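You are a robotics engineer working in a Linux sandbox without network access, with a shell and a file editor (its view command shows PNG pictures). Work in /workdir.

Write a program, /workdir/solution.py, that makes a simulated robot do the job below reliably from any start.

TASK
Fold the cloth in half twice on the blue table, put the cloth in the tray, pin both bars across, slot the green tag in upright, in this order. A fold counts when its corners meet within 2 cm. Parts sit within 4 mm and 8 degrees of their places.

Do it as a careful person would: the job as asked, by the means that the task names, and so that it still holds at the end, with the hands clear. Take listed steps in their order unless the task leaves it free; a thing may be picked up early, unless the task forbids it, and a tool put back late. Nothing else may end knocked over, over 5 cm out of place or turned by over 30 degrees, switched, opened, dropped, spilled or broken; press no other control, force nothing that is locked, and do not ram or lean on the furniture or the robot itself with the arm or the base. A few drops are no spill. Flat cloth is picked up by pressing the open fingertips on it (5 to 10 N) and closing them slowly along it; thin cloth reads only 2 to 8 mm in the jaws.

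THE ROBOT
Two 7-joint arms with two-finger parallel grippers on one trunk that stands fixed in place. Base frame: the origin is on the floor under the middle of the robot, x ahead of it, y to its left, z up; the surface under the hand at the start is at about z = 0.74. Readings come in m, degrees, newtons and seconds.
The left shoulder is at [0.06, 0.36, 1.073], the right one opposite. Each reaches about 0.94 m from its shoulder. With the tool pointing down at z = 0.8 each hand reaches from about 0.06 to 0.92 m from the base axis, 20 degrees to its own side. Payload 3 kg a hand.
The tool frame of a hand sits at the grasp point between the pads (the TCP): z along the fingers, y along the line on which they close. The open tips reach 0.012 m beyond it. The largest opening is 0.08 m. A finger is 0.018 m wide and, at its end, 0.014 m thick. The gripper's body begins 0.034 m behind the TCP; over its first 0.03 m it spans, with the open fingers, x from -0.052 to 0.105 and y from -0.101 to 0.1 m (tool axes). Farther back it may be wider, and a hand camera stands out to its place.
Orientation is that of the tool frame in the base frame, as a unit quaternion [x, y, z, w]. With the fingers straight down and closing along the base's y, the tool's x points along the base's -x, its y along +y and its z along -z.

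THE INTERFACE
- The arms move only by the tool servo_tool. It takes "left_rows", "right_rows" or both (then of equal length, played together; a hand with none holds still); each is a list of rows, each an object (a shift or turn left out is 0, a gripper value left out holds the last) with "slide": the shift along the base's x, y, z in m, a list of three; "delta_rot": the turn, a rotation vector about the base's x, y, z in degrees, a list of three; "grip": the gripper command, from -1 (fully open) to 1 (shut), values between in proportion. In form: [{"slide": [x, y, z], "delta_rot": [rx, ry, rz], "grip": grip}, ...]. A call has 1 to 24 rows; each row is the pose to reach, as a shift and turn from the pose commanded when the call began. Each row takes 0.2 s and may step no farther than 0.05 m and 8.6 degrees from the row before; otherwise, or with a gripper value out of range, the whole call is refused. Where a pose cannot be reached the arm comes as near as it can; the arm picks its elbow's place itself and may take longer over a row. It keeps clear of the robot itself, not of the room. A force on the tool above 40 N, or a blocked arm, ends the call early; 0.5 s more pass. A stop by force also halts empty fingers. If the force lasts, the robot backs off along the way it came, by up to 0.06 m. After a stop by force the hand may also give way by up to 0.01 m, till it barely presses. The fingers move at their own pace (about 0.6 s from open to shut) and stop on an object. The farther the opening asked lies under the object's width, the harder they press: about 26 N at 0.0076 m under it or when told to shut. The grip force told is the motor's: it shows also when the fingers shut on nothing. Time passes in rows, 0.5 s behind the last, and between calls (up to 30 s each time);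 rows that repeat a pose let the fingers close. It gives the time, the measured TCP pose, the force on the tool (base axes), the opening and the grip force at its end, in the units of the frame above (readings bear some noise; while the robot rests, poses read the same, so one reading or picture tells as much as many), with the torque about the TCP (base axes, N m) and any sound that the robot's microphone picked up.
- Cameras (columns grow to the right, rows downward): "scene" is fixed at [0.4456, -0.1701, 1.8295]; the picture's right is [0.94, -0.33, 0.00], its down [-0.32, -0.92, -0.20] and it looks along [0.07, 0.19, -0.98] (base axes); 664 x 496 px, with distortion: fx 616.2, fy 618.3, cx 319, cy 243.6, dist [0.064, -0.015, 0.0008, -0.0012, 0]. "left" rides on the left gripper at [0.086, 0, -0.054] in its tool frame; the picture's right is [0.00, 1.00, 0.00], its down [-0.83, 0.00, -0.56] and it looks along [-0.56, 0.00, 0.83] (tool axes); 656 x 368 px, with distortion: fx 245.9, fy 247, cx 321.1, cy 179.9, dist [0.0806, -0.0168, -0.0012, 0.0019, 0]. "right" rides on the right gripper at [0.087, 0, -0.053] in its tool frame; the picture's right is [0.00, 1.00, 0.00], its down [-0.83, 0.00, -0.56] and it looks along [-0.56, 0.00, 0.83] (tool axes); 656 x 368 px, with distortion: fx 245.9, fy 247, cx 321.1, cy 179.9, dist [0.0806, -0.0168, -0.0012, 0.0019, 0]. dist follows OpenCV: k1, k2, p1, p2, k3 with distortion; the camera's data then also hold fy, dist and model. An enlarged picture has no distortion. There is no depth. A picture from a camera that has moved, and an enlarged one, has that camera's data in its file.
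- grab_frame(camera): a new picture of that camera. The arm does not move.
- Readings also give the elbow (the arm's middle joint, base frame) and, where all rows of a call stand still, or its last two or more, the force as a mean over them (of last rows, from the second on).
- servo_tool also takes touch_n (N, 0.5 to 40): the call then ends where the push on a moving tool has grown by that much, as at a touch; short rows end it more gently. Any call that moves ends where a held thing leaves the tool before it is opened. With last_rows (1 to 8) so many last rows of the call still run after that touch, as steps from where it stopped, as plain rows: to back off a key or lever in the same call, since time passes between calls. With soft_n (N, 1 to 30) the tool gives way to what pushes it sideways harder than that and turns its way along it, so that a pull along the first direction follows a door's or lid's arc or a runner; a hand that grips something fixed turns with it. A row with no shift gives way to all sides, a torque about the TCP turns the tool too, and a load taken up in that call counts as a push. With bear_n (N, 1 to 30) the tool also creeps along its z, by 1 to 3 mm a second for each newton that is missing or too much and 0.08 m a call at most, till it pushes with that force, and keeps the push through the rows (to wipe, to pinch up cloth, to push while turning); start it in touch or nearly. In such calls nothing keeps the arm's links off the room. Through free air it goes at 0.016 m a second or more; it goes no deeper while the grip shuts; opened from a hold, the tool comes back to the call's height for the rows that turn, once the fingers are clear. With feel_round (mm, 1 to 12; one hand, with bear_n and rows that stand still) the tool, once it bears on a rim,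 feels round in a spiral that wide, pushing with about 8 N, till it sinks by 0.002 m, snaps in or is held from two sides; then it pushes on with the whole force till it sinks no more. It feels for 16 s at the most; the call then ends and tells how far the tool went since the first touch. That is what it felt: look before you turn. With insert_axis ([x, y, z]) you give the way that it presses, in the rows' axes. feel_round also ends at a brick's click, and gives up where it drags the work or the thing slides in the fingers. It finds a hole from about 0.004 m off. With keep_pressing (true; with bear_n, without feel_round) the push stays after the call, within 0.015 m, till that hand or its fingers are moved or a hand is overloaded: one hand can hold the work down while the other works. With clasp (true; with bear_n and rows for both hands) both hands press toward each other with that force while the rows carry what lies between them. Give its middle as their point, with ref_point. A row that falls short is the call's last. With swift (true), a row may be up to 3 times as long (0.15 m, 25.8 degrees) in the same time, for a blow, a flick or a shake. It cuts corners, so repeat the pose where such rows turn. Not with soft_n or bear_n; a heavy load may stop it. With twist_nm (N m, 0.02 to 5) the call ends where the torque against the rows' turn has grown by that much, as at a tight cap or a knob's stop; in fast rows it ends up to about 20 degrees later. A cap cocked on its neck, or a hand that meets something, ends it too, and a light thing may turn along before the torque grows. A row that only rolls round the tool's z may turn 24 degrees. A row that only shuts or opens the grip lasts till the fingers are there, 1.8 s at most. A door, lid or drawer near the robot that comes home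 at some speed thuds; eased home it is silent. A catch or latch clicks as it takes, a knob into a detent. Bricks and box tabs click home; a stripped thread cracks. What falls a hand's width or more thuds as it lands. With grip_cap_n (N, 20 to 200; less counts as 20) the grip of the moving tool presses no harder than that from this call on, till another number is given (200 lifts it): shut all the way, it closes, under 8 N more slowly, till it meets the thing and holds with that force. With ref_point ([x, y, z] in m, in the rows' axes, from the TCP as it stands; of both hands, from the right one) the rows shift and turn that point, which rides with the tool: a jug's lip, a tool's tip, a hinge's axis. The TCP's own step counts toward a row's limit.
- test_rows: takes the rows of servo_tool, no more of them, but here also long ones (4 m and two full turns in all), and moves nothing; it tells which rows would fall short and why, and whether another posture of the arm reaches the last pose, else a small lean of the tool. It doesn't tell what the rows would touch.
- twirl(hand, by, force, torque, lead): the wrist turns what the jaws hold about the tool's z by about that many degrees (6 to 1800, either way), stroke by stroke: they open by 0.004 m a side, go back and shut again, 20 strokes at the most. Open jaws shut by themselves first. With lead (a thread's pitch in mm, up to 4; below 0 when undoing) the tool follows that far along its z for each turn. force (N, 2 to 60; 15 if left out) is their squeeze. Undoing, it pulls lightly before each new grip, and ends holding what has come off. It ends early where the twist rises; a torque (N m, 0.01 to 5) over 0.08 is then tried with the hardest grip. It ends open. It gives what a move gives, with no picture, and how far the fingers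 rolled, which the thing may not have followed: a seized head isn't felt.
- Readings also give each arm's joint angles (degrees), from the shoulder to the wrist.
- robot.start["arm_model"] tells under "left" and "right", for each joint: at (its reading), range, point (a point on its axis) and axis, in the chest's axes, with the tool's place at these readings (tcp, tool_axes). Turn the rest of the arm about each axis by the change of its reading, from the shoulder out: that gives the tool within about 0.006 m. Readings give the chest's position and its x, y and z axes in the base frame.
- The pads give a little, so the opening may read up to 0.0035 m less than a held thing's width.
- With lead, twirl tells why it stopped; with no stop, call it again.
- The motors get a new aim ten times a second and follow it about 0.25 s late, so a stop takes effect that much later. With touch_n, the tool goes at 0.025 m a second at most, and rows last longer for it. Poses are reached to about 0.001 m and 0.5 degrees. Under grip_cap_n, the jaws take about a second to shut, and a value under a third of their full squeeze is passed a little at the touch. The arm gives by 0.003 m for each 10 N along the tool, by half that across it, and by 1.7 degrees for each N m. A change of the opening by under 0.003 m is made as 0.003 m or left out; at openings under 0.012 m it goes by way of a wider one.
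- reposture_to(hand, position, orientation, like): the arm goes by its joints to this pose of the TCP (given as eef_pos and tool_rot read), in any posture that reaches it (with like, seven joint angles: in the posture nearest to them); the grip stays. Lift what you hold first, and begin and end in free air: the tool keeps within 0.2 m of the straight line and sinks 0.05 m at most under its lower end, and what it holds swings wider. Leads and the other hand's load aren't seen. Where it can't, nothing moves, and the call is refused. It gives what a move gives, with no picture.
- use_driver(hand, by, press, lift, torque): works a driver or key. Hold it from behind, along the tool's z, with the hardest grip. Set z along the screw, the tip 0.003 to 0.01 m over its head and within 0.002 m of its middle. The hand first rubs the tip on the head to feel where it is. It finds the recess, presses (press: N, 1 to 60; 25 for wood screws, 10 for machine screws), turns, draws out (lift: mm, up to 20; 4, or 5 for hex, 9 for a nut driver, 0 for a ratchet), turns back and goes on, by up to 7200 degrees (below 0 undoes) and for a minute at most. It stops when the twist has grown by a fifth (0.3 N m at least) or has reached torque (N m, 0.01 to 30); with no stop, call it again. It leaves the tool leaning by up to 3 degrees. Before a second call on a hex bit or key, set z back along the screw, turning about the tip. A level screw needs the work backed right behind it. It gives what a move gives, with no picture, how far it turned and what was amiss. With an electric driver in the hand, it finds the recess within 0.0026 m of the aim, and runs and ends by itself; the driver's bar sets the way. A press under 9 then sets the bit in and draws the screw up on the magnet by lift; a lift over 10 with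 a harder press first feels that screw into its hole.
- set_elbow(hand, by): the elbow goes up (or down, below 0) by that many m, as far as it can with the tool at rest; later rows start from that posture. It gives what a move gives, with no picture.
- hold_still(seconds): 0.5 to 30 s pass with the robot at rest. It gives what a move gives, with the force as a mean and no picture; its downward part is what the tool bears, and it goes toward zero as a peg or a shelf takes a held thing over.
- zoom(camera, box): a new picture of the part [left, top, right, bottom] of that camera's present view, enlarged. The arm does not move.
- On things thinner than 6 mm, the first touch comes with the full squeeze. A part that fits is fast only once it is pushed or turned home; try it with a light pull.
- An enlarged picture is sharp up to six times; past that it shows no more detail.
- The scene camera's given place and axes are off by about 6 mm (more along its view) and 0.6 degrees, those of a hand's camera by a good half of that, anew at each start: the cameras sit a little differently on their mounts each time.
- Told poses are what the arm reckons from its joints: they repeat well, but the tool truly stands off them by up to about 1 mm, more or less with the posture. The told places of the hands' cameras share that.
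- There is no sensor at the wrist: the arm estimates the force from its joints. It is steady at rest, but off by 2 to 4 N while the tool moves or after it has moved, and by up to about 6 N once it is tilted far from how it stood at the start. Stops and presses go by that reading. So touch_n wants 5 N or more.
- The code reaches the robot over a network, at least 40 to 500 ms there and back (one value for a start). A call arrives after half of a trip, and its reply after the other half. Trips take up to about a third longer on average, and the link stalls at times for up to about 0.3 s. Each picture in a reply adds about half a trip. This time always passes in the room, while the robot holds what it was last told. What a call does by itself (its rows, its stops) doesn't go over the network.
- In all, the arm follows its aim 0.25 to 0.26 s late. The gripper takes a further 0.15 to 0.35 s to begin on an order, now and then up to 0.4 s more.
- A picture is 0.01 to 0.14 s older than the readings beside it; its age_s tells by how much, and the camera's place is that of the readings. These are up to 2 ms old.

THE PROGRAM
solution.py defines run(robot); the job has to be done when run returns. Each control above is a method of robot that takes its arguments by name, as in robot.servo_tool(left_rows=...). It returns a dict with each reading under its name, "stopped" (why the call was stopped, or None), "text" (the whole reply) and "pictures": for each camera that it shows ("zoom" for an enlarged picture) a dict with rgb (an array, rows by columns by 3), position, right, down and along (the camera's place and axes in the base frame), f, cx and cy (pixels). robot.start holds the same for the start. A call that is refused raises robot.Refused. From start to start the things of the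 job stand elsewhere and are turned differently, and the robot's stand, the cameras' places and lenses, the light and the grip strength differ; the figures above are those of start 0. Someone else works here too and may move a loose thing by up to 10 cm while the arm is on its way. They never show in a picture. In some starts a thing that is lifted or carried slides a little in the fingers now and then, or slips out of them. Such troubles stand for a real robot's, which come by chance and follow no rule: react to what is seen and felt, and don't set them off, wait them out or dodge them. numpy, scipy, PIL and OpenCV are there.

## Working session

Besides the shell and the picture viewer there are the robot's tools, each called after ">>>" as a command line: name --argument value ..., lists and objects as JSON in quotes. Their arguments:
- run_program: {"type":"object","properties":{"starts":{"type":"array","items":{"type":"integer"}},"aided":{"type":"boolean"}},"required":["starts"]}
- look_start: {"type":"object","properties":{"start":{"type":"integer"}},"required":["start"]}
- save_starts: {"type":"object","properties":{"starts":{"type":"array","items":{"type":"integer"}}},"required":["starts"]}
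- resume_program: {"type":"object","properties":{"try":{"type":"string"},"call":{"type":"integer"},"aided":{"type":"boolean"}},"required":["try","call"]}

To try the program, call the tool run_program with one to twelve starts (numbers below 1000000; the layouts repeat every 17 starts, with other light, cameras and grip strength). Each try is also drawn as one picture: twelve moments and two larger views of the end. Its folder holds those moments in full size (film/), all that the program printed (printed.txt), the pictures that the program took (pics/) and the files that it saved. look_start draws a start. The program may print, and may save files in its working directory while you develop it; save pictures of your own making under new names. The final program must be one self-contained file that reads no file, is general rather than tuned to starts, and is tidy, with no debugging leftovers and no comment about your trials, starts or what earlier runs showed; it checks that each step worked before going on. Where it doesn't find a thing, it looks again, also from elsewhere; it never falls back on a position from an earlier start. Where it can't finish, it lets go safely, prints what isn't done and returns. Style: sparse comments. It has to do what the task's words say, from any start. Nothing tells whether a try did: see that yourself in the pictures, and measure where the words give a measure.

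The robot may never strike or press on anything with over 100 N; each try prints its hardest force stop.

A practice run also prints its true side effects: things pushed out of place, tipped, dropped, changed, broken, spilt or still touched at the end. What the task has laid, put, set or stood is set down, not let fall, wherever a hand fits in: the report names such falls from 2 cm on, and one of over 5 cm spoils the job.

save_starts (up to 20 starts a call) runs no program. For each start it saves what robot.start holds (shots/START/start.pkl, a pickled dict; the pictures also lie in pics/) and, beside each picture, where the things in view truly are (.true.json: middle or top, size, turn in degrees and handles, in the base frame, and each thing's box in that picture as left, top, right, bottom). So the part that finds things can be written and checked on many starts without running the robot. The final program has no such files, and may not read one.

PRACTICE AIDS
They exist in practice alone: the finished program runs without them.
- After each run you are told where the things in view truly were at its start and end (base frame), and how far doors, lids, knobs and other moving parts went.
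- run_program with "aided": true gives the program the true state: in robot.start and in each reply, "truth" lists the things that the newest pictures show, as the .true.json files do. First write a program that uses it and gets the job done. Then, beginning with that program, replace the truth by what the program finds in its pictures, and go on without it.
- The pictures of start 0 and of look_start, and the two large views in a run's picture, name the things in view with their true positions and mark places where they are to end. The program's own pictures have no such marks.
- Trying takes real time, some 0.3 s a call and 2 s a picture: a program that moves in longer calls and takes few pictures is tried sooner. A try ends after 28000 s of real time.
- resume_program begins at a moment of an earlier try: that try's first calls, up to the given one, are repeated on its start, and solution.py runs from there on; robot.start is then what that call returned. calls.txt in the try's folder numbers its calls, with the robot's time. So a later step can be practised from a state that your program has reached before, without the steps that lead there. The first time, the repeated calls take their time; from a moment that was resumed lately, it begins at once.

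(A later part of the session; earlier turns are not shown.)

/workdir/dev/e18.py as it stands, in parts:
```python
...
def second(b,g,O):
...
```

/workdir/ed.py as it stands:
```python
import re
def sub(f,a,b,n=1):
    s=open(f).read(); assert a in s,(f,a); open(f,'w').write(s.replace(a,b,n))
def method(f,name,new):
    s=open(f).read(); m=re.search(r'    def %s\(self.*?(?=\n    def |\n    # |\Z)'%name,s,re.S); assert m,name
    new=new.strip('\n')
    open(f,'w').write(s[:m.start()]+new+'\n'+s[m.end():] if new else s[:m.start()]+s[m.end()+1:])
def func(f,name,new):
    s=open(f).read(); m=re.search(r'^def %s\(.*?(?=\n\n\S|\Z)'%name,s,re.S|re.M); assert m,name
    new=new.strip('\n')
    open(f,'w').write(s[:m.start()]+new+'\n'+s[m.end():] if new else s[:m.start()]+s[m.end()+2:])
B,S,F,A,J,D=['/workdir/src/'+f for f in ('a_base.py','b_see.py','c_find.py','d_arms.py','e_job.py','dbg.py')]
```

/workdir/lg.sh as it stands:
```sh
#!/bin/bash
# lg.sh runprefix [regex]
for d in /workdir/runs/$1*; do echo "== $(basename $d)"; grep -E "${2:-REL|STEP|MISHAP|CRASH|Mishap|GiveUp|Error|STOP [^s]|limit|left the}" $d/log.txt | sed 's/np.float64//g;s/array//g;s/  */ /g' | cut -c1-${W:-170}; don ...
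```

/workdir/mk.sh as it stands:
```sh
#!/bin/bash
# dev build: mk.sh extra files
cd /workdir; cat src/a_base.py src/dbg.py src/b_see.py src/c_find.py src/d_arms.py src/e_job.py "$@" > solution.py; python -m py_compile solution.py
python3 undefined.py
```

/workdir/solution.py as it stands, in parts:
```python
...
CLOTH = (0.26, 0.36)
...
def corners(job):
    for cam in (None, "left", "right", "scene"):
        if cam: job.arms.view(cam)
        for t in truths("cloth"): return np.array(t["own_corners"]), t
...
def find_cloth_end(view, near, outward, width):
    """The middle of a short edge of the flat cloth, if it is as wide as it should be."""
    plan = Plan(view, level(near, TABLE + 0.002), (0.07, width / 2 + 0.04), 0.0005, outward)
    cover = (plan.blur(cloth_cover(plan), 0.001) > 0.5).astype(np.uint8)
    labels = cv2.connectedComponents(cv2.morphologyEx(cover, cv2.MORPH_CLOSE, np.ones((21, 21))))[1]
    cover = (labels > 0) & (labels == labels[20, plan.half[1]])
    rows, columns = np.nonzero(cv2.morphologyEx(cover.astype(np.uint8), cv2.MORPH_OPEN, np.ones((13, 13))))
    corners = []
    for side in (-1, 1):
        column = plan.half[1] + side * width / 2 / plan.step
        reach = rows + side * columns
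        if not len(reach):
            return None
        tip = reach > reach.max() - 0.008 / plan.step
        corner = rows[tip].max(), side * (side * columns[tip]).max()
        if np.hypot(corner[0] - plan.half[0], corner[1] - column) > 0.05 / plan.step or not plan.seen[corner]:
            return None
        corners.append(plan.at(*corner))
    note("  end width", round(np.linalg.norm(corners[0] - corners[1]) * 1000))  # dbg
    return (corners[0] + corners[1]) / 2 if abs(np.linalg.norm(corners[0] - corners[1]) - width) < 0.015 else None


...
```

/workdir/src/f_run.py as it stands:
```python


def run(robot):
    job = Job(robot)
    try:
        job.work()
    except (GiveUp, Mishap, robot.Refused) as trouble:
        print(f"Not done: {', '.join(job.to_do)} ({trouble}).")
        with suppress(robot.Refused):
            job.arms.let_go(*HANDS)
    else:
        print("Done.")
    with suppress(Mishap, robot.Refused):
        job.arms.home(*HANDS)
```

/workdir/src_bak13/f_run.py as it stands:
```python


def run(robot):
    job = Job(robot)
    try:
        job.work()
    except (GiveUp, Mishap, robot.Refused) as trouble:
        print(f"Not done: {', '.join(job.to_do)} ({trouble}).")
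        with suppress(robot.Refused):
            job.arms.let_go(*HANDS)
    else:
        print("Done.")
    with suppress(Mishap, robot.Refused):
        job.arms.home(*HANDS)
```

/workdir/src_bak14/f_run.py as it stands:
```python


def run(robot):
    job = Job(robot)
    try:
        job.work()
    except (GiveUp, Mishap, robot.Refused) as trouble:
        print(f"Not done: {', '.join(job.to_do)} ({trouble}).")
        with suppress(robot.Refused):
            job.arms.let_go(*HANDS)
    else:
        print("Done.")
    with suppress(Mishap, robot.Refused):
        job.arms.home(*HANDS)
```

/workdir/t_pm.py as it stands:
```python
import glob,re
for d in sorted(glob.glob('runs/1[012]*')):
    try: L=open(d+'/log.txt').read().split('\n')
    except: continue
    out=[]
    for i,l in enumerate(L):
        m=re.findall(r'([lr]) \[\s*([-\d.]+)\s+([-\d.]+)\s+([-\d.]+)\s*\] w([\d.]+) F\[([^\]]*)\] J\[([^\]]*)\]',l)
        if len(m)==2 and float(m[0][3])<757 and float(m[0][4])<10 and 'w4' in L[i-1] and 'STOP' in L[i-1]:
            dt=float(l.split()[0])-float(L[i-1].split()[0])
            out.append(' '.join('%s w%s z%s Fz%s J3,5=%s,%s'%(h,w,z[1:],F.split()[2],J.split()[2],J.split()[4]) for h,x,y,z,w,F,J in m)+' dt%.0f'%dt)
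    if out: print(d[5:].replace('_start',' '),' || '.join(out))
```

View /workdir/view/b.png

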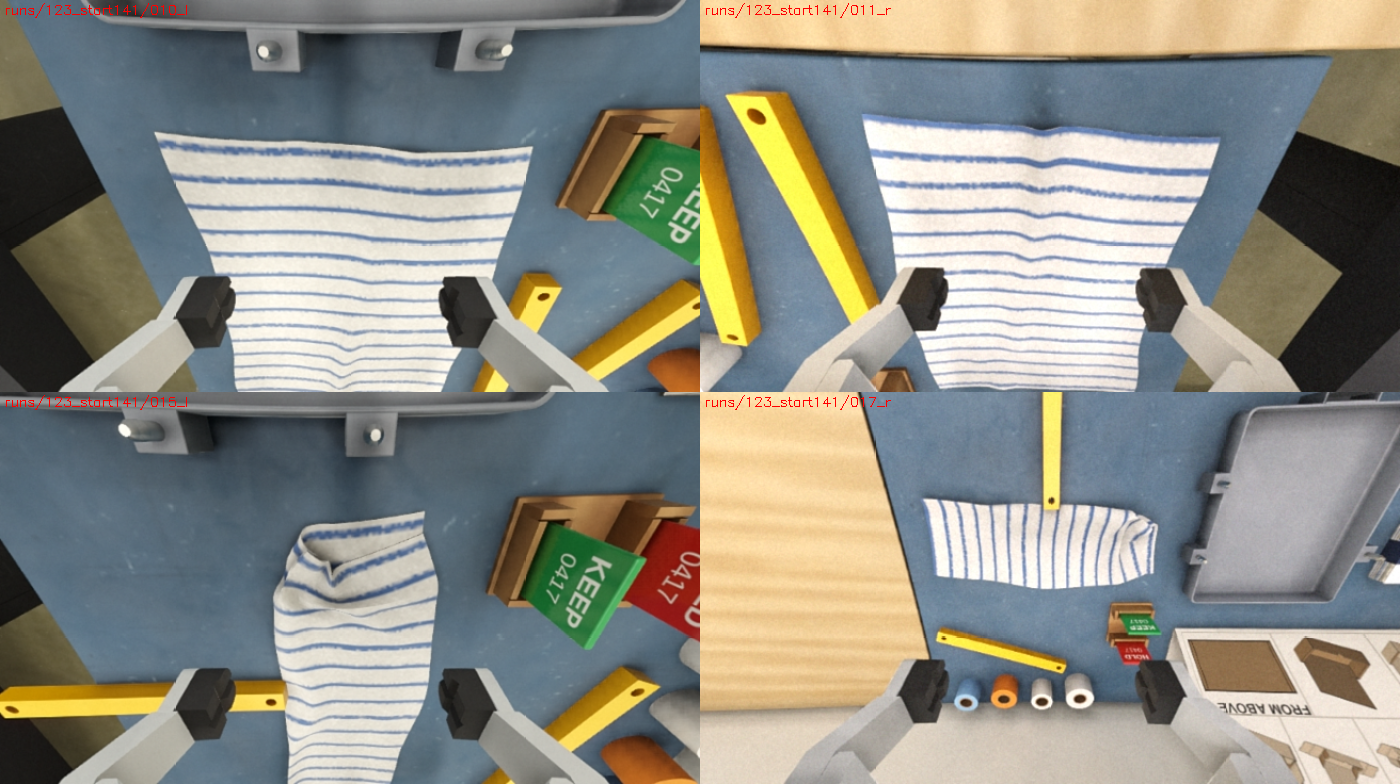

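>>> run_program --starts '[141,143]' --aided true

```text
start 141: the program ran to its end; ended at 83 s after 33 calls; force stops 0; side effects: none; picture: runs/124_start141/film.png
truly, at the start (base frame, m): cloth middle [0.53, -0.029, 0.741], its own corners [[0.395, 0.158, 0.741], [0.396, -0.202, 0.742], [0.656, -0.211, 0.741], [0.655, 0.149, 0.741]], 100% lying open; blue table top [0.649, 0.415, 0.74], turned -90.0 degrees; tray top [0.545, 0.315, 0.744], turned -90.0 degrees; keeper bar middle [0.704, -0.103, 0.748], turned -91.0 degrees; keeper bar middle [0.796, -0.103, 0.748], turned 71.0 degrees; green tag middle [0.705, 0.13, 0.78], turned -90.0 degrees; tray middle [0.539, 0.315, 0.767], turned -90.0 degrees; label roll middle [0.89, -0.105, 0.76], turned 90.0 degrees; label roll middle [0.898, -0.18, 0.76], turned 90.0 degrees; binding roll middle [0.46, 0.515, 0.756], turned 90.0 degrees; label roll middle [0.898, -0.03, 0.76], turned 90.0 degrees; red tag middle [0.765, 0.13, 0.78], turned -90.0 degrees; swatch pad middle [0.6, 0.515, 0.752], turned -180.0 degrees; label roll middle [0.89, 0.045, 0.76], turned 90.0 degrees
truly, at the end (base frame, m): cloth middle [0.58, -0.031, 0.742], its own corners [[0.634, 0.152, 0.741], [0.637, -0.207, 0.741], [0.641, -0.208, 0.743], [0.637, 0.151, 0.742]], 52% lying open; blue table top [0.649, 0.415, 0.74], turned -90.0 degrees; tray top [0.545, 0.315, 0.744], turned -90.0 degrees; keeper bar middle [0.704, -0.103, 0.748], turned -91.0 degrees; keeper bar middle [0.796, -0.103, 0.748], turned 71.0 degrees; green tag middle [0.705, 0.13, 0.78], turned -90.0 degrees; tray middle [0.539, 0.315, 0.767], turned -90.0 degrees; red tag middle [0.765, 0.13, 0.78], turned -90.0 degrees; label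 roll middle [0.898, -0.18, 0.76], turned 90.0 degrees; label roll middle [0.89, -0.105, 0.76], turned 90.0 degrees; label roll middle [0.89, 0.045, 0.76], turned 90.0 degrees; label roll middle [0.898, -0.03, 0.76], turned 90.0 degrees; binding roll middle [0.46, 0.515, 0.756], turned 90.0 degrees; swatch pad middle [0.6, 0.515, 0.752], turned -180.0 degrees; leaflet middle [0.843, 0.425, 0.873], turned -90.0 degrees
truly, parts that move: brown mailer right inner wall turns from 90 (shut) to 0 (open) degrees: 0 at the start, 0 to 0 on the way, 0 at the end; brown mailer right wall top turns from 90 (shut) to 0 (open) degrees: 0 at the start, 0 to 0 on the way, 0 at the end; brown mailer right front ear turns from 90 (shut) to 0 (open) degrees: -0 at the start, -0 to -0 on the way, -0 at the end; brown mailer right outer wall turns from 90 (shut) to 0 (open) degrees: 0 at the start, 0 to 0 on the way, 0 at the end; brown mailer right back ear turns from 90 (shut) to 0 (open) degrees: 0 at the start, 0 to 0 on the way, 0 at the end; brown mailer front wall turns from 90 (shut) to 0 (open) degrees: 0 at the start, 0 to 0 on the way, 0 at the end

start 143: the program ran to its end; ended at 73 s after 34 calls; force stops 0; side effects: none; picture: runs/124_start143/film.png
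truly, at the start (base frame, m): cloth middle [0.512, -0.065, 0.741], its own corners [[0.366, 0.113, 0.741], [0.389, -0.246, 0.742], [0.649, -0.238, 0.741], [0.626, 0.12, 0.741]], 100% lying open; blue table top [0.649, 0.365, 0.74], turned -90.0 degrees; tray top [0.545, 0.265, 0.744], turned -90.0 degrees; keeper bar middle [0.821, -0.1, 0.748], turned -89.0 degrees; keeper bar middle [0.696, -0.148, 0.748], turned -88.0 degrees; green tag middle [0.705, 0.08, 0.78], turned -90.0 degrees; tray middle [0.539, 0.265, 0.767], turned -90.0 degrees; binding roll middle [0.46, 0.465, 0.756], turned 90.0 degrees; red tag middle [0.765, 0.08, 0.78], turned -90.0 degrees; swatch pad middle [0.6, 0.465, 0.752], turned -180.0 degrees
truly, at the end (base frame, m): cloth middle [0.579, -0.082, 0.742], its own corners [[0.634, 0.101, 0.741], [0.638, -0.259, 0.741], [0.642, -0.258, 0.742], [0.636, 0.1, 0.742]], 52% lying open; blue table top [0.649, 0.365, 0.74], turned -90.0 degrees; tray top [0.545, 0.265, 0.744], turned -90.0 degrees; keeper bar middle [0.821, -0.1, 0.748], turned -89.0 degrees; keeper bar middle [0.696, -0.148, 0.748], turned -88.0 degrees; green tag middle [0.705, 0.08, 0.78], turned -90.0 degrees; tray middle [0.539, 0.265, 0.767], turned -90.0 degrees; red tag middle [0.765, 0.08, 0.78], turned -90.0 degrees; label roll middle [0.898, -0.23, 0.76], turned 90.0 degrees; label roll middle [0.89, -0.155, 0.76], turned 90.0 degrees; label roll middle [0.89, -0.005, 0.76], turned 90.0 degrees; label roll middle [0.898, -0.08, 0.76], turned 90.0 degrees; binding roll middle [0.46, 0.465, 0.756], turned 90.0 degrees; swatch pad middle [0.6, 0.465, 0.752], turned -180.0 degrees; leaflet middle [0.843, 0.375, 0.873], turned -90.0 degrees
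truly, parts that move: brown mailer right inner wall turns from 90 (shut) to 0 (open) degrees: 0 at the start, 0 to 0 on the way, 0 at the end; brown mailer right front ear turns from 90 (shut) to 0 (open) degrees: -0 at the start, -0 to -0 on the way, -0 at the end; brown mailer right wall top turns from 90 (shut) to 0 (open) degrees: 0 at the start, 0 to 0 on the way, 0 at the end; brown mailer right outer wall turns from 90 (shut) to 0 (open) degrees: 0 at the start, 0 to 0 on the way, 0 at the end; brown mailer right back ear turns from 90 (shut) to 0 (open) degrees: 0 at the start, 0 to 0 on the way, 0 at the end; brown mailer front wall turns from 90 (shut) to 0 (open) degrees: 0 at the start, 0 to 0 on the way, 0 at the end; brown mailer right lid wing turns from 90 (shut) to 0 (open) degrees: 0 at the start, 0 to 0 on the way, 0 at the end
```

```bash
cd /workdir && python3 t_pm.py | tail -2; W=150 ./lg.sh 124
```

```text
124 141 l w2.2 z53.7 Fz6 J3,5=13,-31 r w2.2 z54.1 Fz7 J3,5=-3,-6 dt11
124 143 l w2.3 z54.1 Fz5 J3,5=15,-31 r w2.3 z53.7 Fz5 J3,5=-5,-5 dt5
== 124_start141
 0.0 REL VARIANT {'n': 2}
 0.0 STEP prepare call 0
 41.2 STEP fold_lengthwise call 20
 82.7 REL draped L [-3. 1. -1.] R [-4. 1. -2.] from rod None top 0.756
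 82.7 REL END x 108 105 107 111 | u 333 334 -25 -26 | L 118 119 119 117 | GAP 360 top 0.756 p9
== 124_start143
 0.0 REL VARIANT {'n': 2}
 0.0 STEP prepare call 0
 39.4 STEP fold_lengthwise call 21
 72.5 REL draped L [-2. 1. -1.] R [-4. -1. -1.] from rod None top 0.756
 72.5 REL END x 107 105 109 113 | u 332 333 -27 -26 | L 119 120 120 119 | GAP 360 top 0.756 p9
```

```bash
cd /workdir && cat > /tmp/e3.py <<'EOF'
from ed import *
sub(F,'''"""The middle of a short edge of the flat cloth, if it is as wide as it should be."""''','''"""The middle of a short edge of the flat cloth; that of a strip may be rucked up on the fold's side."""''')
sub(F,'''    return (corners[0] + corners[1]) / 2 if abs(np.linalg.norm(corners[0] - corners[1]) - width) < 0.015 else None
''','''    lack = width - np.linalg.norm(corners[0] - corners[1])
    if abs(lack) < 0.015:
        return (corners[0] + corners[1]) / 2
    if width < CLOTH[0] and 0 < lack < 0.045:
        return max(corners, key=lambda corner: corner[0]) - np.copysign(width / 2, plan.second[0]) * plan.second
    return None
''')
EOF
PYTHONPATH=. python3 /tmp/e3.py; ./mk.sh src/f_run.py; grep -n "def run" -A3 solution.py | head
```

```text
undefined: {}
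unknown attrs: set()
1618:def run(robot):
1619-    job = Job(robot)
1620-    try:
1621-        job.work()
```

>>> run_program --starts '[148,149,150,151,152,153,154,155]'

```text
start 148: the program ran to its end; ended at 458 s after 265 calls; force stops 0; side effects: none; picture: runs/125_start148/film.png
truly, at the start (base frame, m): cloth middle [0.523, -0.094, 0.741], its own corners [[0.38, 0.086, 0.741], [0.397, -0.273, 0.742], [0.657, -0.269, 0.741], [0.64, 0.089, 0.741]], 100% lying open; blue table top [0.649, 0.365, 0.74], turned -90.0 degrees; tray top [0.545, 0.265, 0.744], turned -90.0 degrees; keeper bar middle [0.699, -0.15, 0.748], turned -96.0 degrees; keeper bar middle [0.804, -0.018, 0.748], turned -91.0 degrees; green tag middle [0.705, 0.08, 0.78], turned -90.0 degrees; tray middle [0.539, 0.265, 0.767], turned -90.0 degrees; binding roll middle [0.46, 0.465, 0.756], turned 90.0 degrees; red tag middle [0.765, 0.08, 0.78], turned -90.0 degrees; swatch pad middle [0.6, 0.465, 0.752], turned -180.0 degrees; leaflet middle [0.843, 0.375, 0.873], turned -90.0 degrees; label roll middle [0.898, -0.23, 0.76], turned 90.0 degrees; brown mailer right inner wall middle [0.52, 0.564, 0.741], turned to 0.0 degrees (shut 90.0, open 0.0); label roll middle [0.89, -0.155, 0.76], turned 90.0 degrees
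truly, at the end (base frame, m): cloth middle [0.55, 0.254, 0.75], its own corners [[0.464, 0.32, 0.747], [0.465, 0.316, 0.746], [0.463, 0.314, 0.745], [0.474, 0.312, 0.75]], 26% lying open; blue table top [0.649, 0.365, 0.74], turned -90.0 degrees; tray top [0.545, 0.265, 0.744], turned -90.0 degrees; keeper bar middle [0.494, 0.265, 0.783], turned -90.0 degrees; keeper bar middle [0.595, 0.266, 0.783], turned -90.0 degrees; green tag middle [0.409, 0.265, 0.779], turned -90.0 degrees; binding roll middle [0.46, 0.465, 0.756], turned 90.0 degrees; brown mailer right inner wall middle [0.52, 0.564, 0.741], turned to 0.0 degrees (shut 90.0, open 0.0); blue t-shirt middle [0.464, -0.694, 0.786], its own corners (two of the hem, then the upper outer ends) [[0.562, -0.736, 0.742], [0.53, -0.718, 0.741], [0.561, -0.654, 0.77], [0.56, -0.668, 0.744]], the middle of its top edge [0.405, -0.673, 0.819], 13% lying open; brown mailer right front ear middle [0.428, 0.632, 0.741], turned to -0.0 degrees (shut 90.0, open 0.0); brown mailer right wall top middle [0.52, 0.595, 0.741], turned to 0.0 degrees (shut 90.0, open 0.0); brown mailer right outer wall middle [0.52, 0.628, 0.741], turned to 0.0 degrees (shut 90.0, open 0.0); swatch pad middle [0.6, 0.465, 0.752], turned -180.0 degrees; brown mailer right back ear middle [0.612, 0.632, 0.741], turned to 0.0 degrees (shut 90.0, open 0.0); brown mailer front wall middle [0.427, 0.76, 0.741], turned to 0.0 degrees (shut 90.0, open 0.0); tray middle [0.539, 0.265, 0.767], turned -90.0 degrees
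truly, parts that move: brown mailer right inner wall turns from 90 (shut) to 0 (open) degrees: 0 at the start, 0 to 0 on the way, 0 at the end; brown mailer right front ear turns from 90 (shut) to 0 (open) degrees: -0 at the start, -0 to -0 on the way, -0 at the end; brown mailer right wall top turns from 90 (shut) to 0 (open) degrees: 0 at the start, 0 to 0 on the way, 0 at the end; brown mailer right outer wall turns from 90 (shut) to 0 (open) degrees: 0 at the start, 0 to 0 on the way, 0 at the end; brown mailer right back ear turns from 90 (shut) to 0 (open) degrees: 0 at the start, 0 to 0 on the way, 0 at the end; brown mailer front wall turns from 90 (shut) to 0 (open) degrees: 0 at the start, 0 to 0 on the way, 0 at the end
Done.

start 149: the program ran to its end; ended at 492 s after 280 calls; force stops 0; side effects: none; picture: runs/125_start149/film.png
truly, at the start (base frame, m): cloth middle [0.51, -0.157, 0.741], its own corners [[0.377, 0.031, 0.741], [0.375, -0.329, 0.742], [0.635, -0.339, 0.741], [0.637, 0.02, 0.741]], 100% lying open; blue table top [0.649, 0.315, 0.74], turned -90.0 degrees; tray top [0.545, 0.215, 0.744], turned -90.0 degrees; keeper bar middle [0.697, -0.198, 0.748], turned -94.0 degrees; keeper bar middle [0.748, -0.159, 0.748], turned -92.0 degrees; green tag middle [0.705, 0.03, 0.78], turned -90.0 degrees; tray middle [0.539, 0.215, 0.767], turned -90.0 degrees; swatch pad middle [0.6, 0.415, 0.752], turned -180.0 degrees; binding roll middle [0.46, 0.415, 0.756], turned 90.0 degrees; leaflet middle [0.843, 0.325, 0.873], turned -90.0 degrees; red tag middle [0.765, 0.03, 0.78], turned -90.0 degrees; brown mailer right inner wall middle [0.52, 0.514, 0.741], turned to 0.0 degrees (shut 90.0, open 0.0)
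truly, at the end (base frame, m): cloth middle [0.552, 0.202, 0.75], its own corners [[0.465, 0.27, 0.748], [0.47, 0.267, 0.746], [0.468, 0.261, 0.745], [0.481, 0.267, 0.75]], 27% lying open; blue table top [0.649, 0.315, 0.74], turned -90.0 degrees; tray top [0.546, 0.214, 0.744], turned -90.0 degrees; keeper bar middle [0.496, 0.213, 0.783], turned -90.0 degrees; keeper bar middle [0.595, 0.213, 0.783], turned -90.0 degrees; green tag middle [0.411, 0.215, 0.779], turned -90.0 degrees; binding roll middle [0.46, 0.415, 0.756], turned 90.0 degrees; brown mailer right front ear middle [0.428, 0.582, 0.741], turned to -0.0 degrees (shut 90.0, open 0.0); brown mailer right inner wall middle [0.52, 0.514, 0.741], turned to 0.0 degrees (shut 90.0, open 0.0); brown mailer right wall top middle [0.52, 0.545, 0.741], turned to 0.0 degrees (shut 90.0, open 0.0); brown mailer right outer wall middle [0.52, 0.578, 0.741], turned to 0.0 degrees (shut 90.0, open 0.0); swatch pad middle [0.6, 0.415, 0.752], turned -180.0 degrees; blue t-shirt middle [0.464, -0.744, 0.786], its own corners (two of the hem, then the upper outer ends) [[0.562, -0.786, 0.742], [0.53, -0.768, 0.741], [0.561, -0.704, 0.77], [0.56, -0.718, 0.744]], the middle of its top edge [0.405, -0.723, 0.819], 13% lying open; brown mailer front wall middle [0.427, 0.71, 0.741], turned to 0.0 degrees (shut 90.0, open 0.0); brown mailer right back ear middle [0.612, 0.582, 0.741], turned to 0.0 degrees (shut 90.0, open 0.0); brown mailer middle [0.52, 0.71, 0.741], turned -90.0 degrees
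truly, parts that move: brown mailer right inner wall turns from 90 (shut) to 0 (open) degrees: 0 at the start, 0 to 0 on the way, 0 at the end; brown mailer right front ear turns from 90 (shut) to 0 (open) degrees: -0 at the start, -0 to -0 on the way, -0 at the end; brown mailer right wall top turns from 90 (shut) to 0 (open) degrees: 0 at the start, 0 to 0 on the way, 0 at the end; brown mailer right outer wall turns from 90 (shut) to 0 (open) degrees: 0 at the start, 0 to 0 on the way, 0 at the end; brown mailer front wall turns from 90 (shut) to 0 (open) degrees: 0 at the start, 0 to 0 on the way, 0 at the end; brown mailer right back ear turns from 90 (shut) to 0 (open) degrees: 0 at the start, 0 to 0 on the way, 0 at the end; brown mailer back wall turns from 90 (shut) to 0 (open) degrees: -0 at the start, -0 to -0 on the way, -0 at the end
Done.

start 150: the program ran to its end; ended at 490 s after 262 calls; force stops 0; side effects: none; picture: runs/125_start150/film.png
truly, at the start (base frame, m): cloth middle [0.53, -0.129, 0.741], its own corners [[0.395, 0.058, 0.741], [0.396, -0.302, 0.742], [0.656, -0.311, 0.741], [0.655, 0.049, 0.741]], 100% lying open; blue table top [0.649, 0.315, 0.74], turned -90.0 degrees; tray top [0.545, 0.215, 0.744], turned -90.0 degrees; keeper bar middle [0.713, -0.155, 0.748], turned 91.0 degrees; keeper bar middle [0.816, -0.103, 0.748], turned -80.0 degrees; green tag middle [0.705, 0.03, 0.78], turned -90.0 degrees; tray middle [0.539, 0.215, 0.767], turned -90.0 degrees; leaflet middle [0.843, 0.325, 0.873], turned -90.0 degrees; red tag middle [0.765, 0.03, 0.78], turned -90.0 degrees; swatch pad middle [0.6, 0.415, 0.752], turned -180.0 degrees; label roll middle [0.89, -0.205, 0.76], turned 90.0 degrees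; label roll middle [0.898, -0.28, 0.76], turned 90.0 degrees; label roll middle [0.898, -0.13, 0.76], turned 90.0 degrees; label roll middle [0.89, -0.055, 0.76], turned 90.0 degrees
truly, at the end (base frame, m): cloth middle [0.552, 0.198, 0.751], its own corners [[0.475, 0.271, 0.748], [0.473, 0.265, 0.747], [0.472, 0.261, 0.745], [0.486, 0.265, 0.75]], 25% lying open; blue table top [0.649, 0.315, 0.74], turned -90.0 degrees; tray top [0.545, 0.215, 0.744], turned -90.0 degrees; keeper bar middle [0.495, 0.215, 0.783], turned 90.0 degrees; keeper bar middle [0.596, 0.214, 0.783], turned -90.0 degrees; green tag middle [0.41, 0.215, 0.779], turned -90.0 degrees; binding roll middle [0.46, 0.415, 0.756], turned 90.0 degrees; brown mailer right front ear middle [0.428, 0.582, 0.741], turned to -0.0 degrees (shut 90.0, open 0.0); brown mailer right inner wall middle [0.52, 0.513, 0.741], turned to 0.0 degrees (shut 90.0, open 0.0); brown mailer right wall top middle [0.52, 0.545, 0.741], turned to 0.0 degrees (shut 90.0, open 0.0); brown mailer right outer wall middle [0.52, 0.577, 0.741], turned to 0.0 degrees (shut 90.0, open 0.0); swatch pad middle [0.6, 0.415, 0.752], turned -180.0 degrees; blue t-shirt middle [0.464, -0.744, 0.786], its own corners (two of the hem, then the upper outer ends) [[0.562, -0.787, 0.742], [0.53, -0.768, 0.741], [0.561, -0.705, 0.77], [0.559, -0.718, 0.744]], the middle of its top edge [0.405, -0.723, 0.819], 13% lying open; brown mailer right back ear middle [0.612, 0.582, 0.741], turned to 0.0 degrees (shut 90.0, open 0.0); brown mailer middle [0.52, 0.71, 0.741], turned -90.0 degrees; brown mailer back wall middle [0.613, 0.71, 0.741], turned to -0.0 degrees (shut 90.0, open 0.0)
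truly, parts that move: brown mailer right front ear turns from 90 (shut) to 0 (open) degrees: -0 at the start, -0 to -0 on the way, -0 at the end; brown mailer right inner wall turns from 90 (shut) to 0 (open) degrees: 0 at the start, 0 to 0 on the way, 0 at the end; brown mailer right wall top turns from 90 (shut) to 0 (open) degrees: 0 at the start, 0 to 0 on the way, 0 at the end; brown mailer right outer wall turns from 90 (shut) to 0 (open) degrees: 0 at the start, 0 to 0 on the way, 0 at the end; brown mailer right back ear turns from 90 (shut) to 0 (open) degrees: 0 at the start, 0 to 0 on the way, 0 at the end; brown mailer back wall turns from 90 (shut) to 0 (open) degrees: -0 at the start, -0 to -0 on the way, -0 at the end; brown mailer right lid wing turns from 90 (shut) to 0 (open) degrees: 0 at the start, 0 to 0 on the way, 0 at the end; brown mailer front wall turns from 90 (shut) to 0 (open) degrees: 0 at the start, 0 to 0 on the way, 0 at the end
Done.

start 151: the program ran to its end; ended at 686 s after 367 calls; force stops 0; side effects: none; picture: runs/125_start151/film.png
truly, at the start (base frame, m): cloth middle [0.515, -0.112, 0.741], its own corners [[0.381, 0.075, 0.741], [0.38, -0.285, 0.742], [0.64, -0.294, 0.741], [0.641, 0.065, 0.741]], 100% lying open; blue table top [0.649, 0.315, 0.74], turned -90.0 degrees; tray top [0.545, 0.215, 0.744], turned -90.0 degrees; keeper bar middle [0.759, -0.182, 0.748], turned -85.0 degrees; keeper bar middle [0.824, -0.205, 0.748], turned 93.0 degrees; green tag middle [0.705, 0.03, 0.78], turned -90.0 degrees; leaflet middle [0.843, 0.325, 0.873], turned -90.0 degrees; tray middle [0.539, 0.215, 0.767], turned -90.0 degrees; swatch pad middle [0.6, 0.415, 0.752], turned -180.0 degrees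; red tag middle [0.765, 0.03, 0.78], turned -90.0 degrees; brown mailer right inner wall middle [0.52, 0.514, 0.741], turned to 0.0 degrees (shut 90.0, open 0.0)
truly, at the end (base frame, m): cloth middle [0.444, -0.002, 0.749], its own corners [[0.395, 0.022, 0.741], [0.431, -0.038, 0.741], [0.457, -0.042, 0.741], [0.396, 0.018, 0.742]], 29% lying open; blue table top [0.649, 0.315, 0.74], turned -90.0 degrees; tray top [0.548, 0.225, 0.744], turned -87.0 degrees; keeper bar middle [0.442, -0.136, 0.751], turned -89.0 degrees; keeper bar middle [0.824, -0.205, 0.748], turned 93.0 degrees; green tag middle [0.705, 0.03, 0.78], turned -90.0 degrees; binding roll middle [0.46, 0.415, 0.756], turned 90.0 degrees; brown mailer right front ear middle [0.428, 0.582, 0.741], turned to -0.0 degrees (shut 90.0, open 0.0); brown mailer right inner wall middle [0.52, 0.514, 0.741], turned to 0.0 degrees (shut 90.0, open 0.0); brown mailer right wall top middle [0.52, 0.545, 0.741], turned to 0.0 degrees (shut 90.0, open 0.0); brown mailer right outer wall middle [0.52, 0.578, 0.741], turned to 0.0 degrees (shut 90.0, open 0.0); swatch pad middle [0.6, 0.415, 0.752], turned -180.0 degrees; blue t-shirt middle [0.464, -0.744, 0.786], its own corners (two of the hem, then the upper outer ends) [[0.562, -0.786, 0.742], [0.53, -0.768, 0.741], [0.561, -0.704, 0.77], [0.56, -0.718, 0.744]], the middle of its top edge [0.405, -0.723, 0.819], 13% lying open; brown mailer front wall middle [0.427, 0.71, 0.741], turned to 0.0 degrees (shut 90.0, open 0.0); brown mailer right back ear middle [0.612, 0.582, 0.741], turned to 0.0 degrees (shut 90.0, open 0.0); brown mailer middle [0.52, 0.71, 0.741], turned -90.0 degrees
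truly, parts that move: brown mailer right inner wall turns from 90 (shut) to 0 (open) degrees: 0 at the start, 0 to 0 on the way, 0 at the end; brown mailer right wall top turns from 90 (shut) to 0 (open) degrees: 0 at the start, 0 to 0 on the way, 0 at the end; brown mailer right outer wall turns from 90 (shut) to 0 (open) degrees: 0 at the start, 0 to 0 on the way, 0 at the end; brown mailer front wall turns from 90 (shut) to 0 (open) degrees: 0 at the start, 0 to 0 on the way, 0 at the end; brown mailer right back ear turns from 90 (shut) to 0 (open) degrees: 0 at the start, 0 to 0 on the way, 0 at the end; brown mailer back wall turns from 90 (shut) to 0 (open) degrees: -0 at the start, -0 to -0 on the way, -0 at the end; brown mailer right lid wing turns from 90 (shut) to 0 (open) degrees: 0 at the start, 0 to 0 on the way, 0 at the end; brown mailer right front ear turns from 90 (shut) to 0 (open) degrees: -0 at the start, -0 to -0 on the way, -0 at the end
Not done: put it in the tray, pin both bars, slot the green tag (the rod's tip is not to be seen).

start 152: the program ran to its end; ended at 411 s after 233 calls; force stops 0; side effects: none; picture: runs/125_start152/film.png
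truly, at the start (base frame, m): cloth middle [0.53, -0.029, 0.741], its own corners [[0.395, 0.158, 0.741], [0.396, -0.202, 0.742], [0.656, -0.211, 0.741], [0.655, 0.149, 0.741]], 100% lying open; blue table top [0.649, 0.415, 0.74], turned -90.0 degrees; tray top [0.545, 0.315, 0.744], turned -90.0 degrees; keeper bar middle [0.819, -0.137, 0.748], turned 84.0 degrees; keeper bar middle [0.696, -0.077, 0.748], turned 87.0 degrees; green tag middle [0.705, 0.13, 0.78], turned -90.0 degrees; tray middle [0.539, 0.315, 0.767], turned -90.0 degrees; red tag middle [0.765, 0.13, 0.78], turned -90.0 degrees; binding roll middle [0.46, 0.515, 0.756], turned 90.0 degrees; swatch pad middle [0.6, 0.515, 0.752], turned -180.0 degrees; leaflet middle [0.843, 0.425, 0.873], turned -90.0 degrees
truly, at the end (base frame, m): cloth middle [0.549, 0.299, 0.75], its own corners [[0.461, 0.362, 0.748], [0.464, 0.362, 0.747], [0.464, 0.358, 0.745], [0.477, 0.36, 0.75]], 25% lying open; blue table top [0.649, 0.415, 0.74], turned -90.0 degrees; tray top [0.544, 0.315, 0.744], turned -90.0 degrees; keeper bar middle [0.593, 0.315, 0.783], turned 90.0 degrees; keeper bar middle [0.493, 0.316, 0.783], turned 90.0 degrees; green tag middle [0.408, 0.316, 0.779], turned -91.0 degrees; binding roll middle [0.46, 0.515, 0.756], turned 90.0 degrees; blue t-shirt middle [0.464, -0.644, 0.786], its own corners (two of the hem, then the upper outer ends) [[0.562, -0.687, 0.742], [0.53, -0.668, 0.741], [0.561, -0.605, 0.77], [0.559, -0.618, 0.744]], the middle of its top edge [0.405, -0.623, 0.819], 13% lying open; brown mailer right inner wall middle [0.52, 0.613, 0.741], turned to 0.0 degrees (shut 90.0, open 0.0); swatch pad middle [0.6, 0.515, 0.752], turned -180.0 degrees; brown mailer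 right wall top middle [0.52, 0.645, 0.741], turned to 0.0 degrees (shut 90.0, open 0.0); brown mailer right front ear middle [0.428, 0.682, 0.741], turned to -0.0 degrees (shut 90.0, open 0.0); brown mailer right outer wall middle [0.52, 0.677, 0.741], turned to 0.0 degrees (shut 90.0, open 0.0); tray middle [0.538, 0.315, 0.767], turned -90.0 degrees; brown mailer right back ear middle [0.612, 0.682, 0.741], turned to 0.0 degrees (shut 90.0, open 0.0); brown mailer front wall middle [0.427, 0.81, 0.741], turned to 0.0 degrees (shut 90.0, open 0.0)
truly, parts that move: brown mailer right inner wall turns from 90 (shut) to 0 (open) degrees: 0 at the start, 0 to 0 on the way, 0 at the end; brown mailer right wall top turns from 90 (shut) to 0 (open) degrees: 0 at the start, 0 to 0 on the way, 0 at the end; brown mailer right outer wall turns from 90 (shut) to 0 (open) degrees: 0 at the start, 0 to 0 on the way, 0 at the end; brown mailer right back ear turns from 90 (shut) to 0 (open) degrees: 0 at the start, 0 to 0 on the way, 0 at the end; brown mailer right front ear turns from 90 (shut) to 0 (open) degrees: -0 at the start, -0 to -0 on the way, -0 at the end; brown mailer front wall turns from 90 (shut) to 0 (open) degrees: 0 at the start, 0 to 0 on the way, 0 at the end
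Done.

start 153: the program ran to its end; ended at 533 s after 271 calls; force stops 0; side effects: none; picture: runs/125_start153/film.png
truly, at the start (base frame, m): cloth middle [0.53, -0.129, 0.741], its own corners [[0.395, 0.058, 0.741], [0.396, -0.302, 0.742], [0.656, -0.311, 0.741], [0.655, 0.049, 0.741]], 100% lying open; blue table top [0.649, 0.315, 0.74], turned -90.0 degrees; tray top [0.545, 0.215, 0.744], turned -90.0 degrees; keeper bar middle [0.703, -0.179, 0.748], turned -86.0 degrees; keeper bar middle [0.805, -0.166, 0.748], turned -99.0 degrees; green tag middle [0.705, 0.03, 0.78], turned -90.0 degrees; leaflet middle [0.843, 0.325, 0.873], turned -90.0 degrees; tray middle [0.539, 0.215, 0.767], turned -90.0 degrees; swatch pad middle [0.6, 0.415, 0.752], turned -180.0 degrees; red tag middle [0.765, 0.03, 0.78], turned -90.0 degrees; binding roll middle [0.46, 0.415, 0.756], turned 90.0 degrees; brown mailer right inner wall middle [0.52, 0.513, 0.741], turned to 0.0 degrees (shut 90.0, open 0.0); brown mailer right wall top middle [0.52, 0.545, 0.741], turned to 0.0 degrees (shut 90.0, open 0.0); brown mailer right back ear middle [0.612, 0.582, 0.741], turned to 0.0 degrees (shut 90.0, open 0.0); brown mailer right outer wall middle [0.52, 0.577, 0.741], turned to 0.0 degrees (shut 90.0, open 0.0)
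truly, at the end (base frame, m): cloth middle [0.554, 0.209, 0.749], its own corners [[0.464, 0.272, 0.748], [0.471, 0.274, 0.747], [0.474, 0.276, 0.745], [0.471, 0.262, 0.75]], 27% lying open; blue table top [0.649, 0.315, 0.74], turned -90.0 degrees; tray top [0.545, 0.215, 0.744], turned -90.0 degrees; keeper bar middle [0.496, 0.214, 0.783], turned -90.0 degrees; keeper bar middle [0.595, 0.215, 0.783], turned -90.0 degrees; green tag middle [0.411, 0.216, 0.779], turned -90.0 degrees; binding roll middle [0.46, 0.415, 0.756], turned 90.0 degrees; brown mailer right front ear middle [0.428, 0.582, 0.741], turned to -0.0 degrees (shut 90.0, open 0.0); brown mailer right inner wall middle [0.52, 0.513, 0.741], turned to 0.0 degrees (shut 90.0, open 0.0); brown mailer right wall top middle [0.52, 0.545, 0.741], turned to 0.0 degrees (shut 90.0, open 0.0); brown mailer right outer wall middle [0.52, 0.577, 0.741], turned to 0.0 degrees (shut 90.0, open 0.0); swatch pad middle [0.6, 0.415, 0.752], turned -180.0 degrees; blue t-shirt middle [0.464, -0.744, 0.786], its own corners (two of the hem, then the upper outer ends) [[0.562, -0.787, 0.742], [0.53, -0.768, 0.741], [0.561, -0.705, 0.77], [0.559, -0.718, 0.744]], the middle of its top edge [0.405, -0.723, 0.819], 13% lying open; brown mailer right back ear middle [0.612, 0.582, 0.741], turned to 0.0 degrees (shut 90.0, open 0.0); brown mailer middle [0.52, 0.71, 0.741], turned -90.0 degrees; brown mailer back wall middle [0.613, 0.71, 0.741], turned to -0.0 degrees (shut 90.0, open 0.0)
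truly, parts that move: brown mailer right inner wall turns from 90 (shut) to 0 (open) degrees: 0 at the start, 0 to 0 on the way, 0 at the end; brown mailer right wall top turns from 90 (shut) to 0 (open) degrees: 0 at the start, 0 to 0 on the way, 0 at the end; brown mailer right back ear turns from 90 (shut) to 0 (open) degrees: 0 at the start, 0 to 0 on the way, 0 at the end; brown mailer right outer wall turns from 90 (shut) to 0 (open) degrees: 0 at the start, 0 to 0 on the way, 0 at the end; brown mailer back wall turns from 90 (shut) to 0 (open) degrees: -0 at the start, -0 to -0 on the way, -0 at the end; brown mailer right lid wing turns from 90 (shut) to 0 (open) degrees: 0 at the start, 0 to 0 on the way, 0 at the end; brown mailer right front ear turns from 90 (shut) to 0 (open) degrees: -0 at the start, -0 to -0 on the way, -0 at the end
Done.

start 154: the program ran to its end; ended at 423 s after 231 calls; force stops 0; side effects: none; picture: runs/125_start154/film.png
truly, at the start (base frame, m): cloth middle [0.53, -0.129, 0.741], its own corners [[0.395, 0.058, 0.741], [0.396, -0.302, 0.742], [0.656, -0.311, 0.741], [0.655, 0.049, 0.741]], 100% lying open; blue table top [0.649, 0.315, 0.74], turned -90.0 degrees; tray top [0.545, 0.215, 0.744], turned -90.0 degrees; keeper bar middle [0.702, -0.175, 0.748], turned -90.0 degrees; keeper bar middle [0.801, -0.191, 0.748], turned -79.0 degrees; green tag middle [0.705, 0.03, 0.78], turned -90.0 degrees; tray middle [0.539, 0.215, 0.767], turned -90.0 degrees; red tag middle [0.765, 0.03, 0.78], turned -90.0 degrees; leaflet middle [0.843, 0.325, 0.873], turned -90.0 degrees; swatch pad middle [0.6, 0.415, 0.752], turned -180.0 degrees; binding roll middle [0.46, 0.415, 0.756], turned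 90.0 degrees
truly, at the end (base frame, m): cloth middle [0.536, 0.21, 0.753], its own corners [[0.467, 0.282, 0.748], [0.468, 0.275, 0.747], [0.47, 0.274, 0.745], [0.479, 0.275, 0.75]], 22% lying open; blue table top [0.649, 0.315, 0.74], turned -90.0 degrees; tray top [0.545, 0.215, 0.744], turned -90.0 degrees; keeper bar middle [0.496, 0.216, 0.783], turned -90.0 degrees; keeper bar middle [0.596, 0.217, 0.783], turned -90.0 degrees; green tag middle [0.41, 0.215, 0.779], turned -90.0 degrees; binding roll middle [0.46, 0.415, 0.756], turned 90.0 degrees; brown mailer right front ear middle [0.428, 0.582, 0.741], turned to -0.0 degrees (shut 90.0, open 0.0); brown mailer right inner wall middle [0.52, 0.514, 0.741], turned to 0.0 degrees (shut 90.0, open 0.0); brown mailer right wall top middle [0.52, 0.545, 0.741], turned to 0.0 degrees (shut 90.0, open 0.0); brown mailer right outer wall middle [0.52, 0.578, 0.741], turned to 0.0 degrees (shut 90.0, open 0.0); swatch pad middle [0.6, 0.415, 0.752], turned -180.0 degrees; blue t-shirt middle [0.464, -0.744, 0.786], its own corners (two of the hem, then the upper outer ends) [[0.562, -0.786, 0.742], [0.53, -0.768, 0.741], [0.561, -0.704, 0.77], [0.56, -0.718, 0.744]], the middle of its top edge [0.405, -0.723, 0.819], 13% lying open; brown mailer right back ear middle [0.612, 0.582, 0.741], turned to 0.0 degrees (shut 90.0, open 0.0); brown mailer middle [0.52, 0.71, 0.741], turned -90.0 degrees; brown mailer back wall middle [0.613, 0.71, 0.741], turned to -0.0 degrees (shut 90.0, open 0.0)
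truly, parts that move: brown mailer right inner wall turns from 90 (shut) to 0 (open) degrees: 0 at the start, 0 to 0 on the way, 0 at the end; brown mailer right wall top turns from 90 (shut) to 0 (open) degrees: 0 at the start, 0 to 0 on the way, 0 at the end; brown mailer right outer wall turns from 90 (shut) to 0 (open) degrees: 0 at the start, 0 to 0 on the way, 0 at the end; brown mailer right back ear turns from 90 (shut) to 0 (open) degrees: 0 at the start, 0 to 0 on the way, 0 at the end; brown mailer back wall turns from 90 (shut) to 0 (open) degrees: -0 at the start, -0 to -0 on the way, -0 at the end; brown mailer right lid wing turns from 90 (shut) to 0 (open) degrees: 0 at the start, 0 to 0 on the way, 0 at the end; brown mailer right front ear turns from 90 (shut) to 0 (open) degrees: -0 at the start, -0 to -0 on the way, -0 at the end; brown mailer front wall turns from 90 (shut) to 0 (open) degrees: 0 at the start, 0 to 0 on the way, 0 at the end
Done.

start 155: the program ran to its end; ended at 842 s after 416 calls; force stops 0; side effects: none; picture: runs/125_start155/film.png
truly, at the start (base frame, m): cloth middle [0.58, -0.229, 0.741], its own corners [[0.445, -0.042, 0.741], [0.446, -0.402, 0.742], [0.706, -0.411, 0.741], [0.705, -0.051, 0.741]], 100% lying open; blue table top [0.699, 0.215, 0.74], turned -90.0 degrees; tray top [0.595, 0.115, 0.744], turned -90.0 degrees; keeper bar middle [0.741, -0.248, 0.748], turned -88.0 degrees; keeper bar middle [0.829, -0.295, 0.748], turned 100.0 degrees; green tag middle [0.755, -0.07, 0.78], turned -90.0 degrees; tray middle [0.589, 0.115, 0.767], turned -90.0 degrees; binding roll middle [0.51, 0.315, 0.756], turned 90.0 degrees; swatch pad middle [0.65, 0.315, 0.752], turned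 -180.0 degrees; brown mailer right inner wall middle [0.57, 0.414, 0.741], turned to 0.0 degrees (shut 90.0, open 0.0); leaflet middle [0.893, 0.225, 0.873], turned -90.0 degrees; brown mailer right wall top middle [0.57, 0.445, 0.741], turned to 0.0 degrees (shut 90.0, open 0.0)
truly, at the end (base frame, m): cloth middle [0.601, 0.113, 0.748], its own corners [[0.514, 0.184, 0.748], [0.515, 0.176, 0.747], [0.519, 0.177, 0.745], [0.523, 0.173, 0.75]], 28% lying open; blue table top [0.699, 0.215, 0.74], turned -90.0 degrees; tray top [0.594, 0.12, 0.744], turned -91.0 degrees; keeper bar middle [0.644, 0.12, 0.783], turned -91.0 degrees; keeper bar middle [0.544, 0.122, 0.783], turned 89.0 degrees; green tag middle [0.459, 0.121, 0.779], turned -91.0 degrees; brown mailer right front ear middle [0.478, 0.482, 0.741], turned to -0.0 degrees (shut 90.0, open 0.0); brown mailer front wall middle [0.477, 0.61, 0.741], turned to 0.0 degrees (shut 90.0, open 0.0); brown mailer right outer wall middle [0.57, 0.478, 0.741], turned to 0.0 degrees (shut 90.0, open 0.0); brown mailer right wall top middle [0.57, 0.445, 0.741], turned to 0.0 degrees (shut 90.0, open 0.0); brown mailer right inner wall middle [0.57, 0.414, 0.741], turned to 0.0 degrees (shut 90.0, open 0.0); brown mailer middle [0.57, 0.61, 0.741], turned -90.0 degrees; binding roll middle [0.51, 0.315, 0.756], turned 90.0 degrees; brown mailer left front ear middle [0.478, 0.739, 0.741], turned to -0.0 degrees (shut 90.0, open 0.0); brown mailer right back ear middle [0.662, 0.482, 0.741], turned to 0.0 degrees (shut 90.0, open 0.0); brown mailer back wall middle [0.663, 0.61, 0.741], turned to -0.0 degrees (shut 90.0, open 0.0)
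truly, parts that move: brown mailer right inner wall turns from 90 (shut) to 0 (open) degrees: 0 at the start, 0 to 0 on the way, 0 at the end; brown mailer right wall top turns from 90 (shut) to 0 (open) degrees: 0 at the start, 0 to 0 on the way, 0 at the end; brown mailer right front ear turns from 90 (shut) to 0 (open) degrees: -0 at the start, -0 to -0 on the way, -0 at the end; brown mailer front wall turns from 90 (shut) to 0 (open) degrees: 0 at the start, 0 to 0 on the way, 0 at the end; brown mailer right outer wall turns from 90 (shut) to 0 (open) degrees: 0 at the start, 0 to 0 on the way, 0 at the end; brown mailer left front ear turns from 90 (shut) to 0 (open) degrees: -0 at the start, -0 to -0 on the way, -0 at the end; brown mailer right back ear turns from 90 (shut) to 0 (open) degrees: 0 at the start, 0 to 0 on the way, 0 at the end; brown mailer back wall turns from 90 (shut) to 0 (open) degrees: -0 at the start, -0 to -0 on the way, -0 at the end
Done.
```

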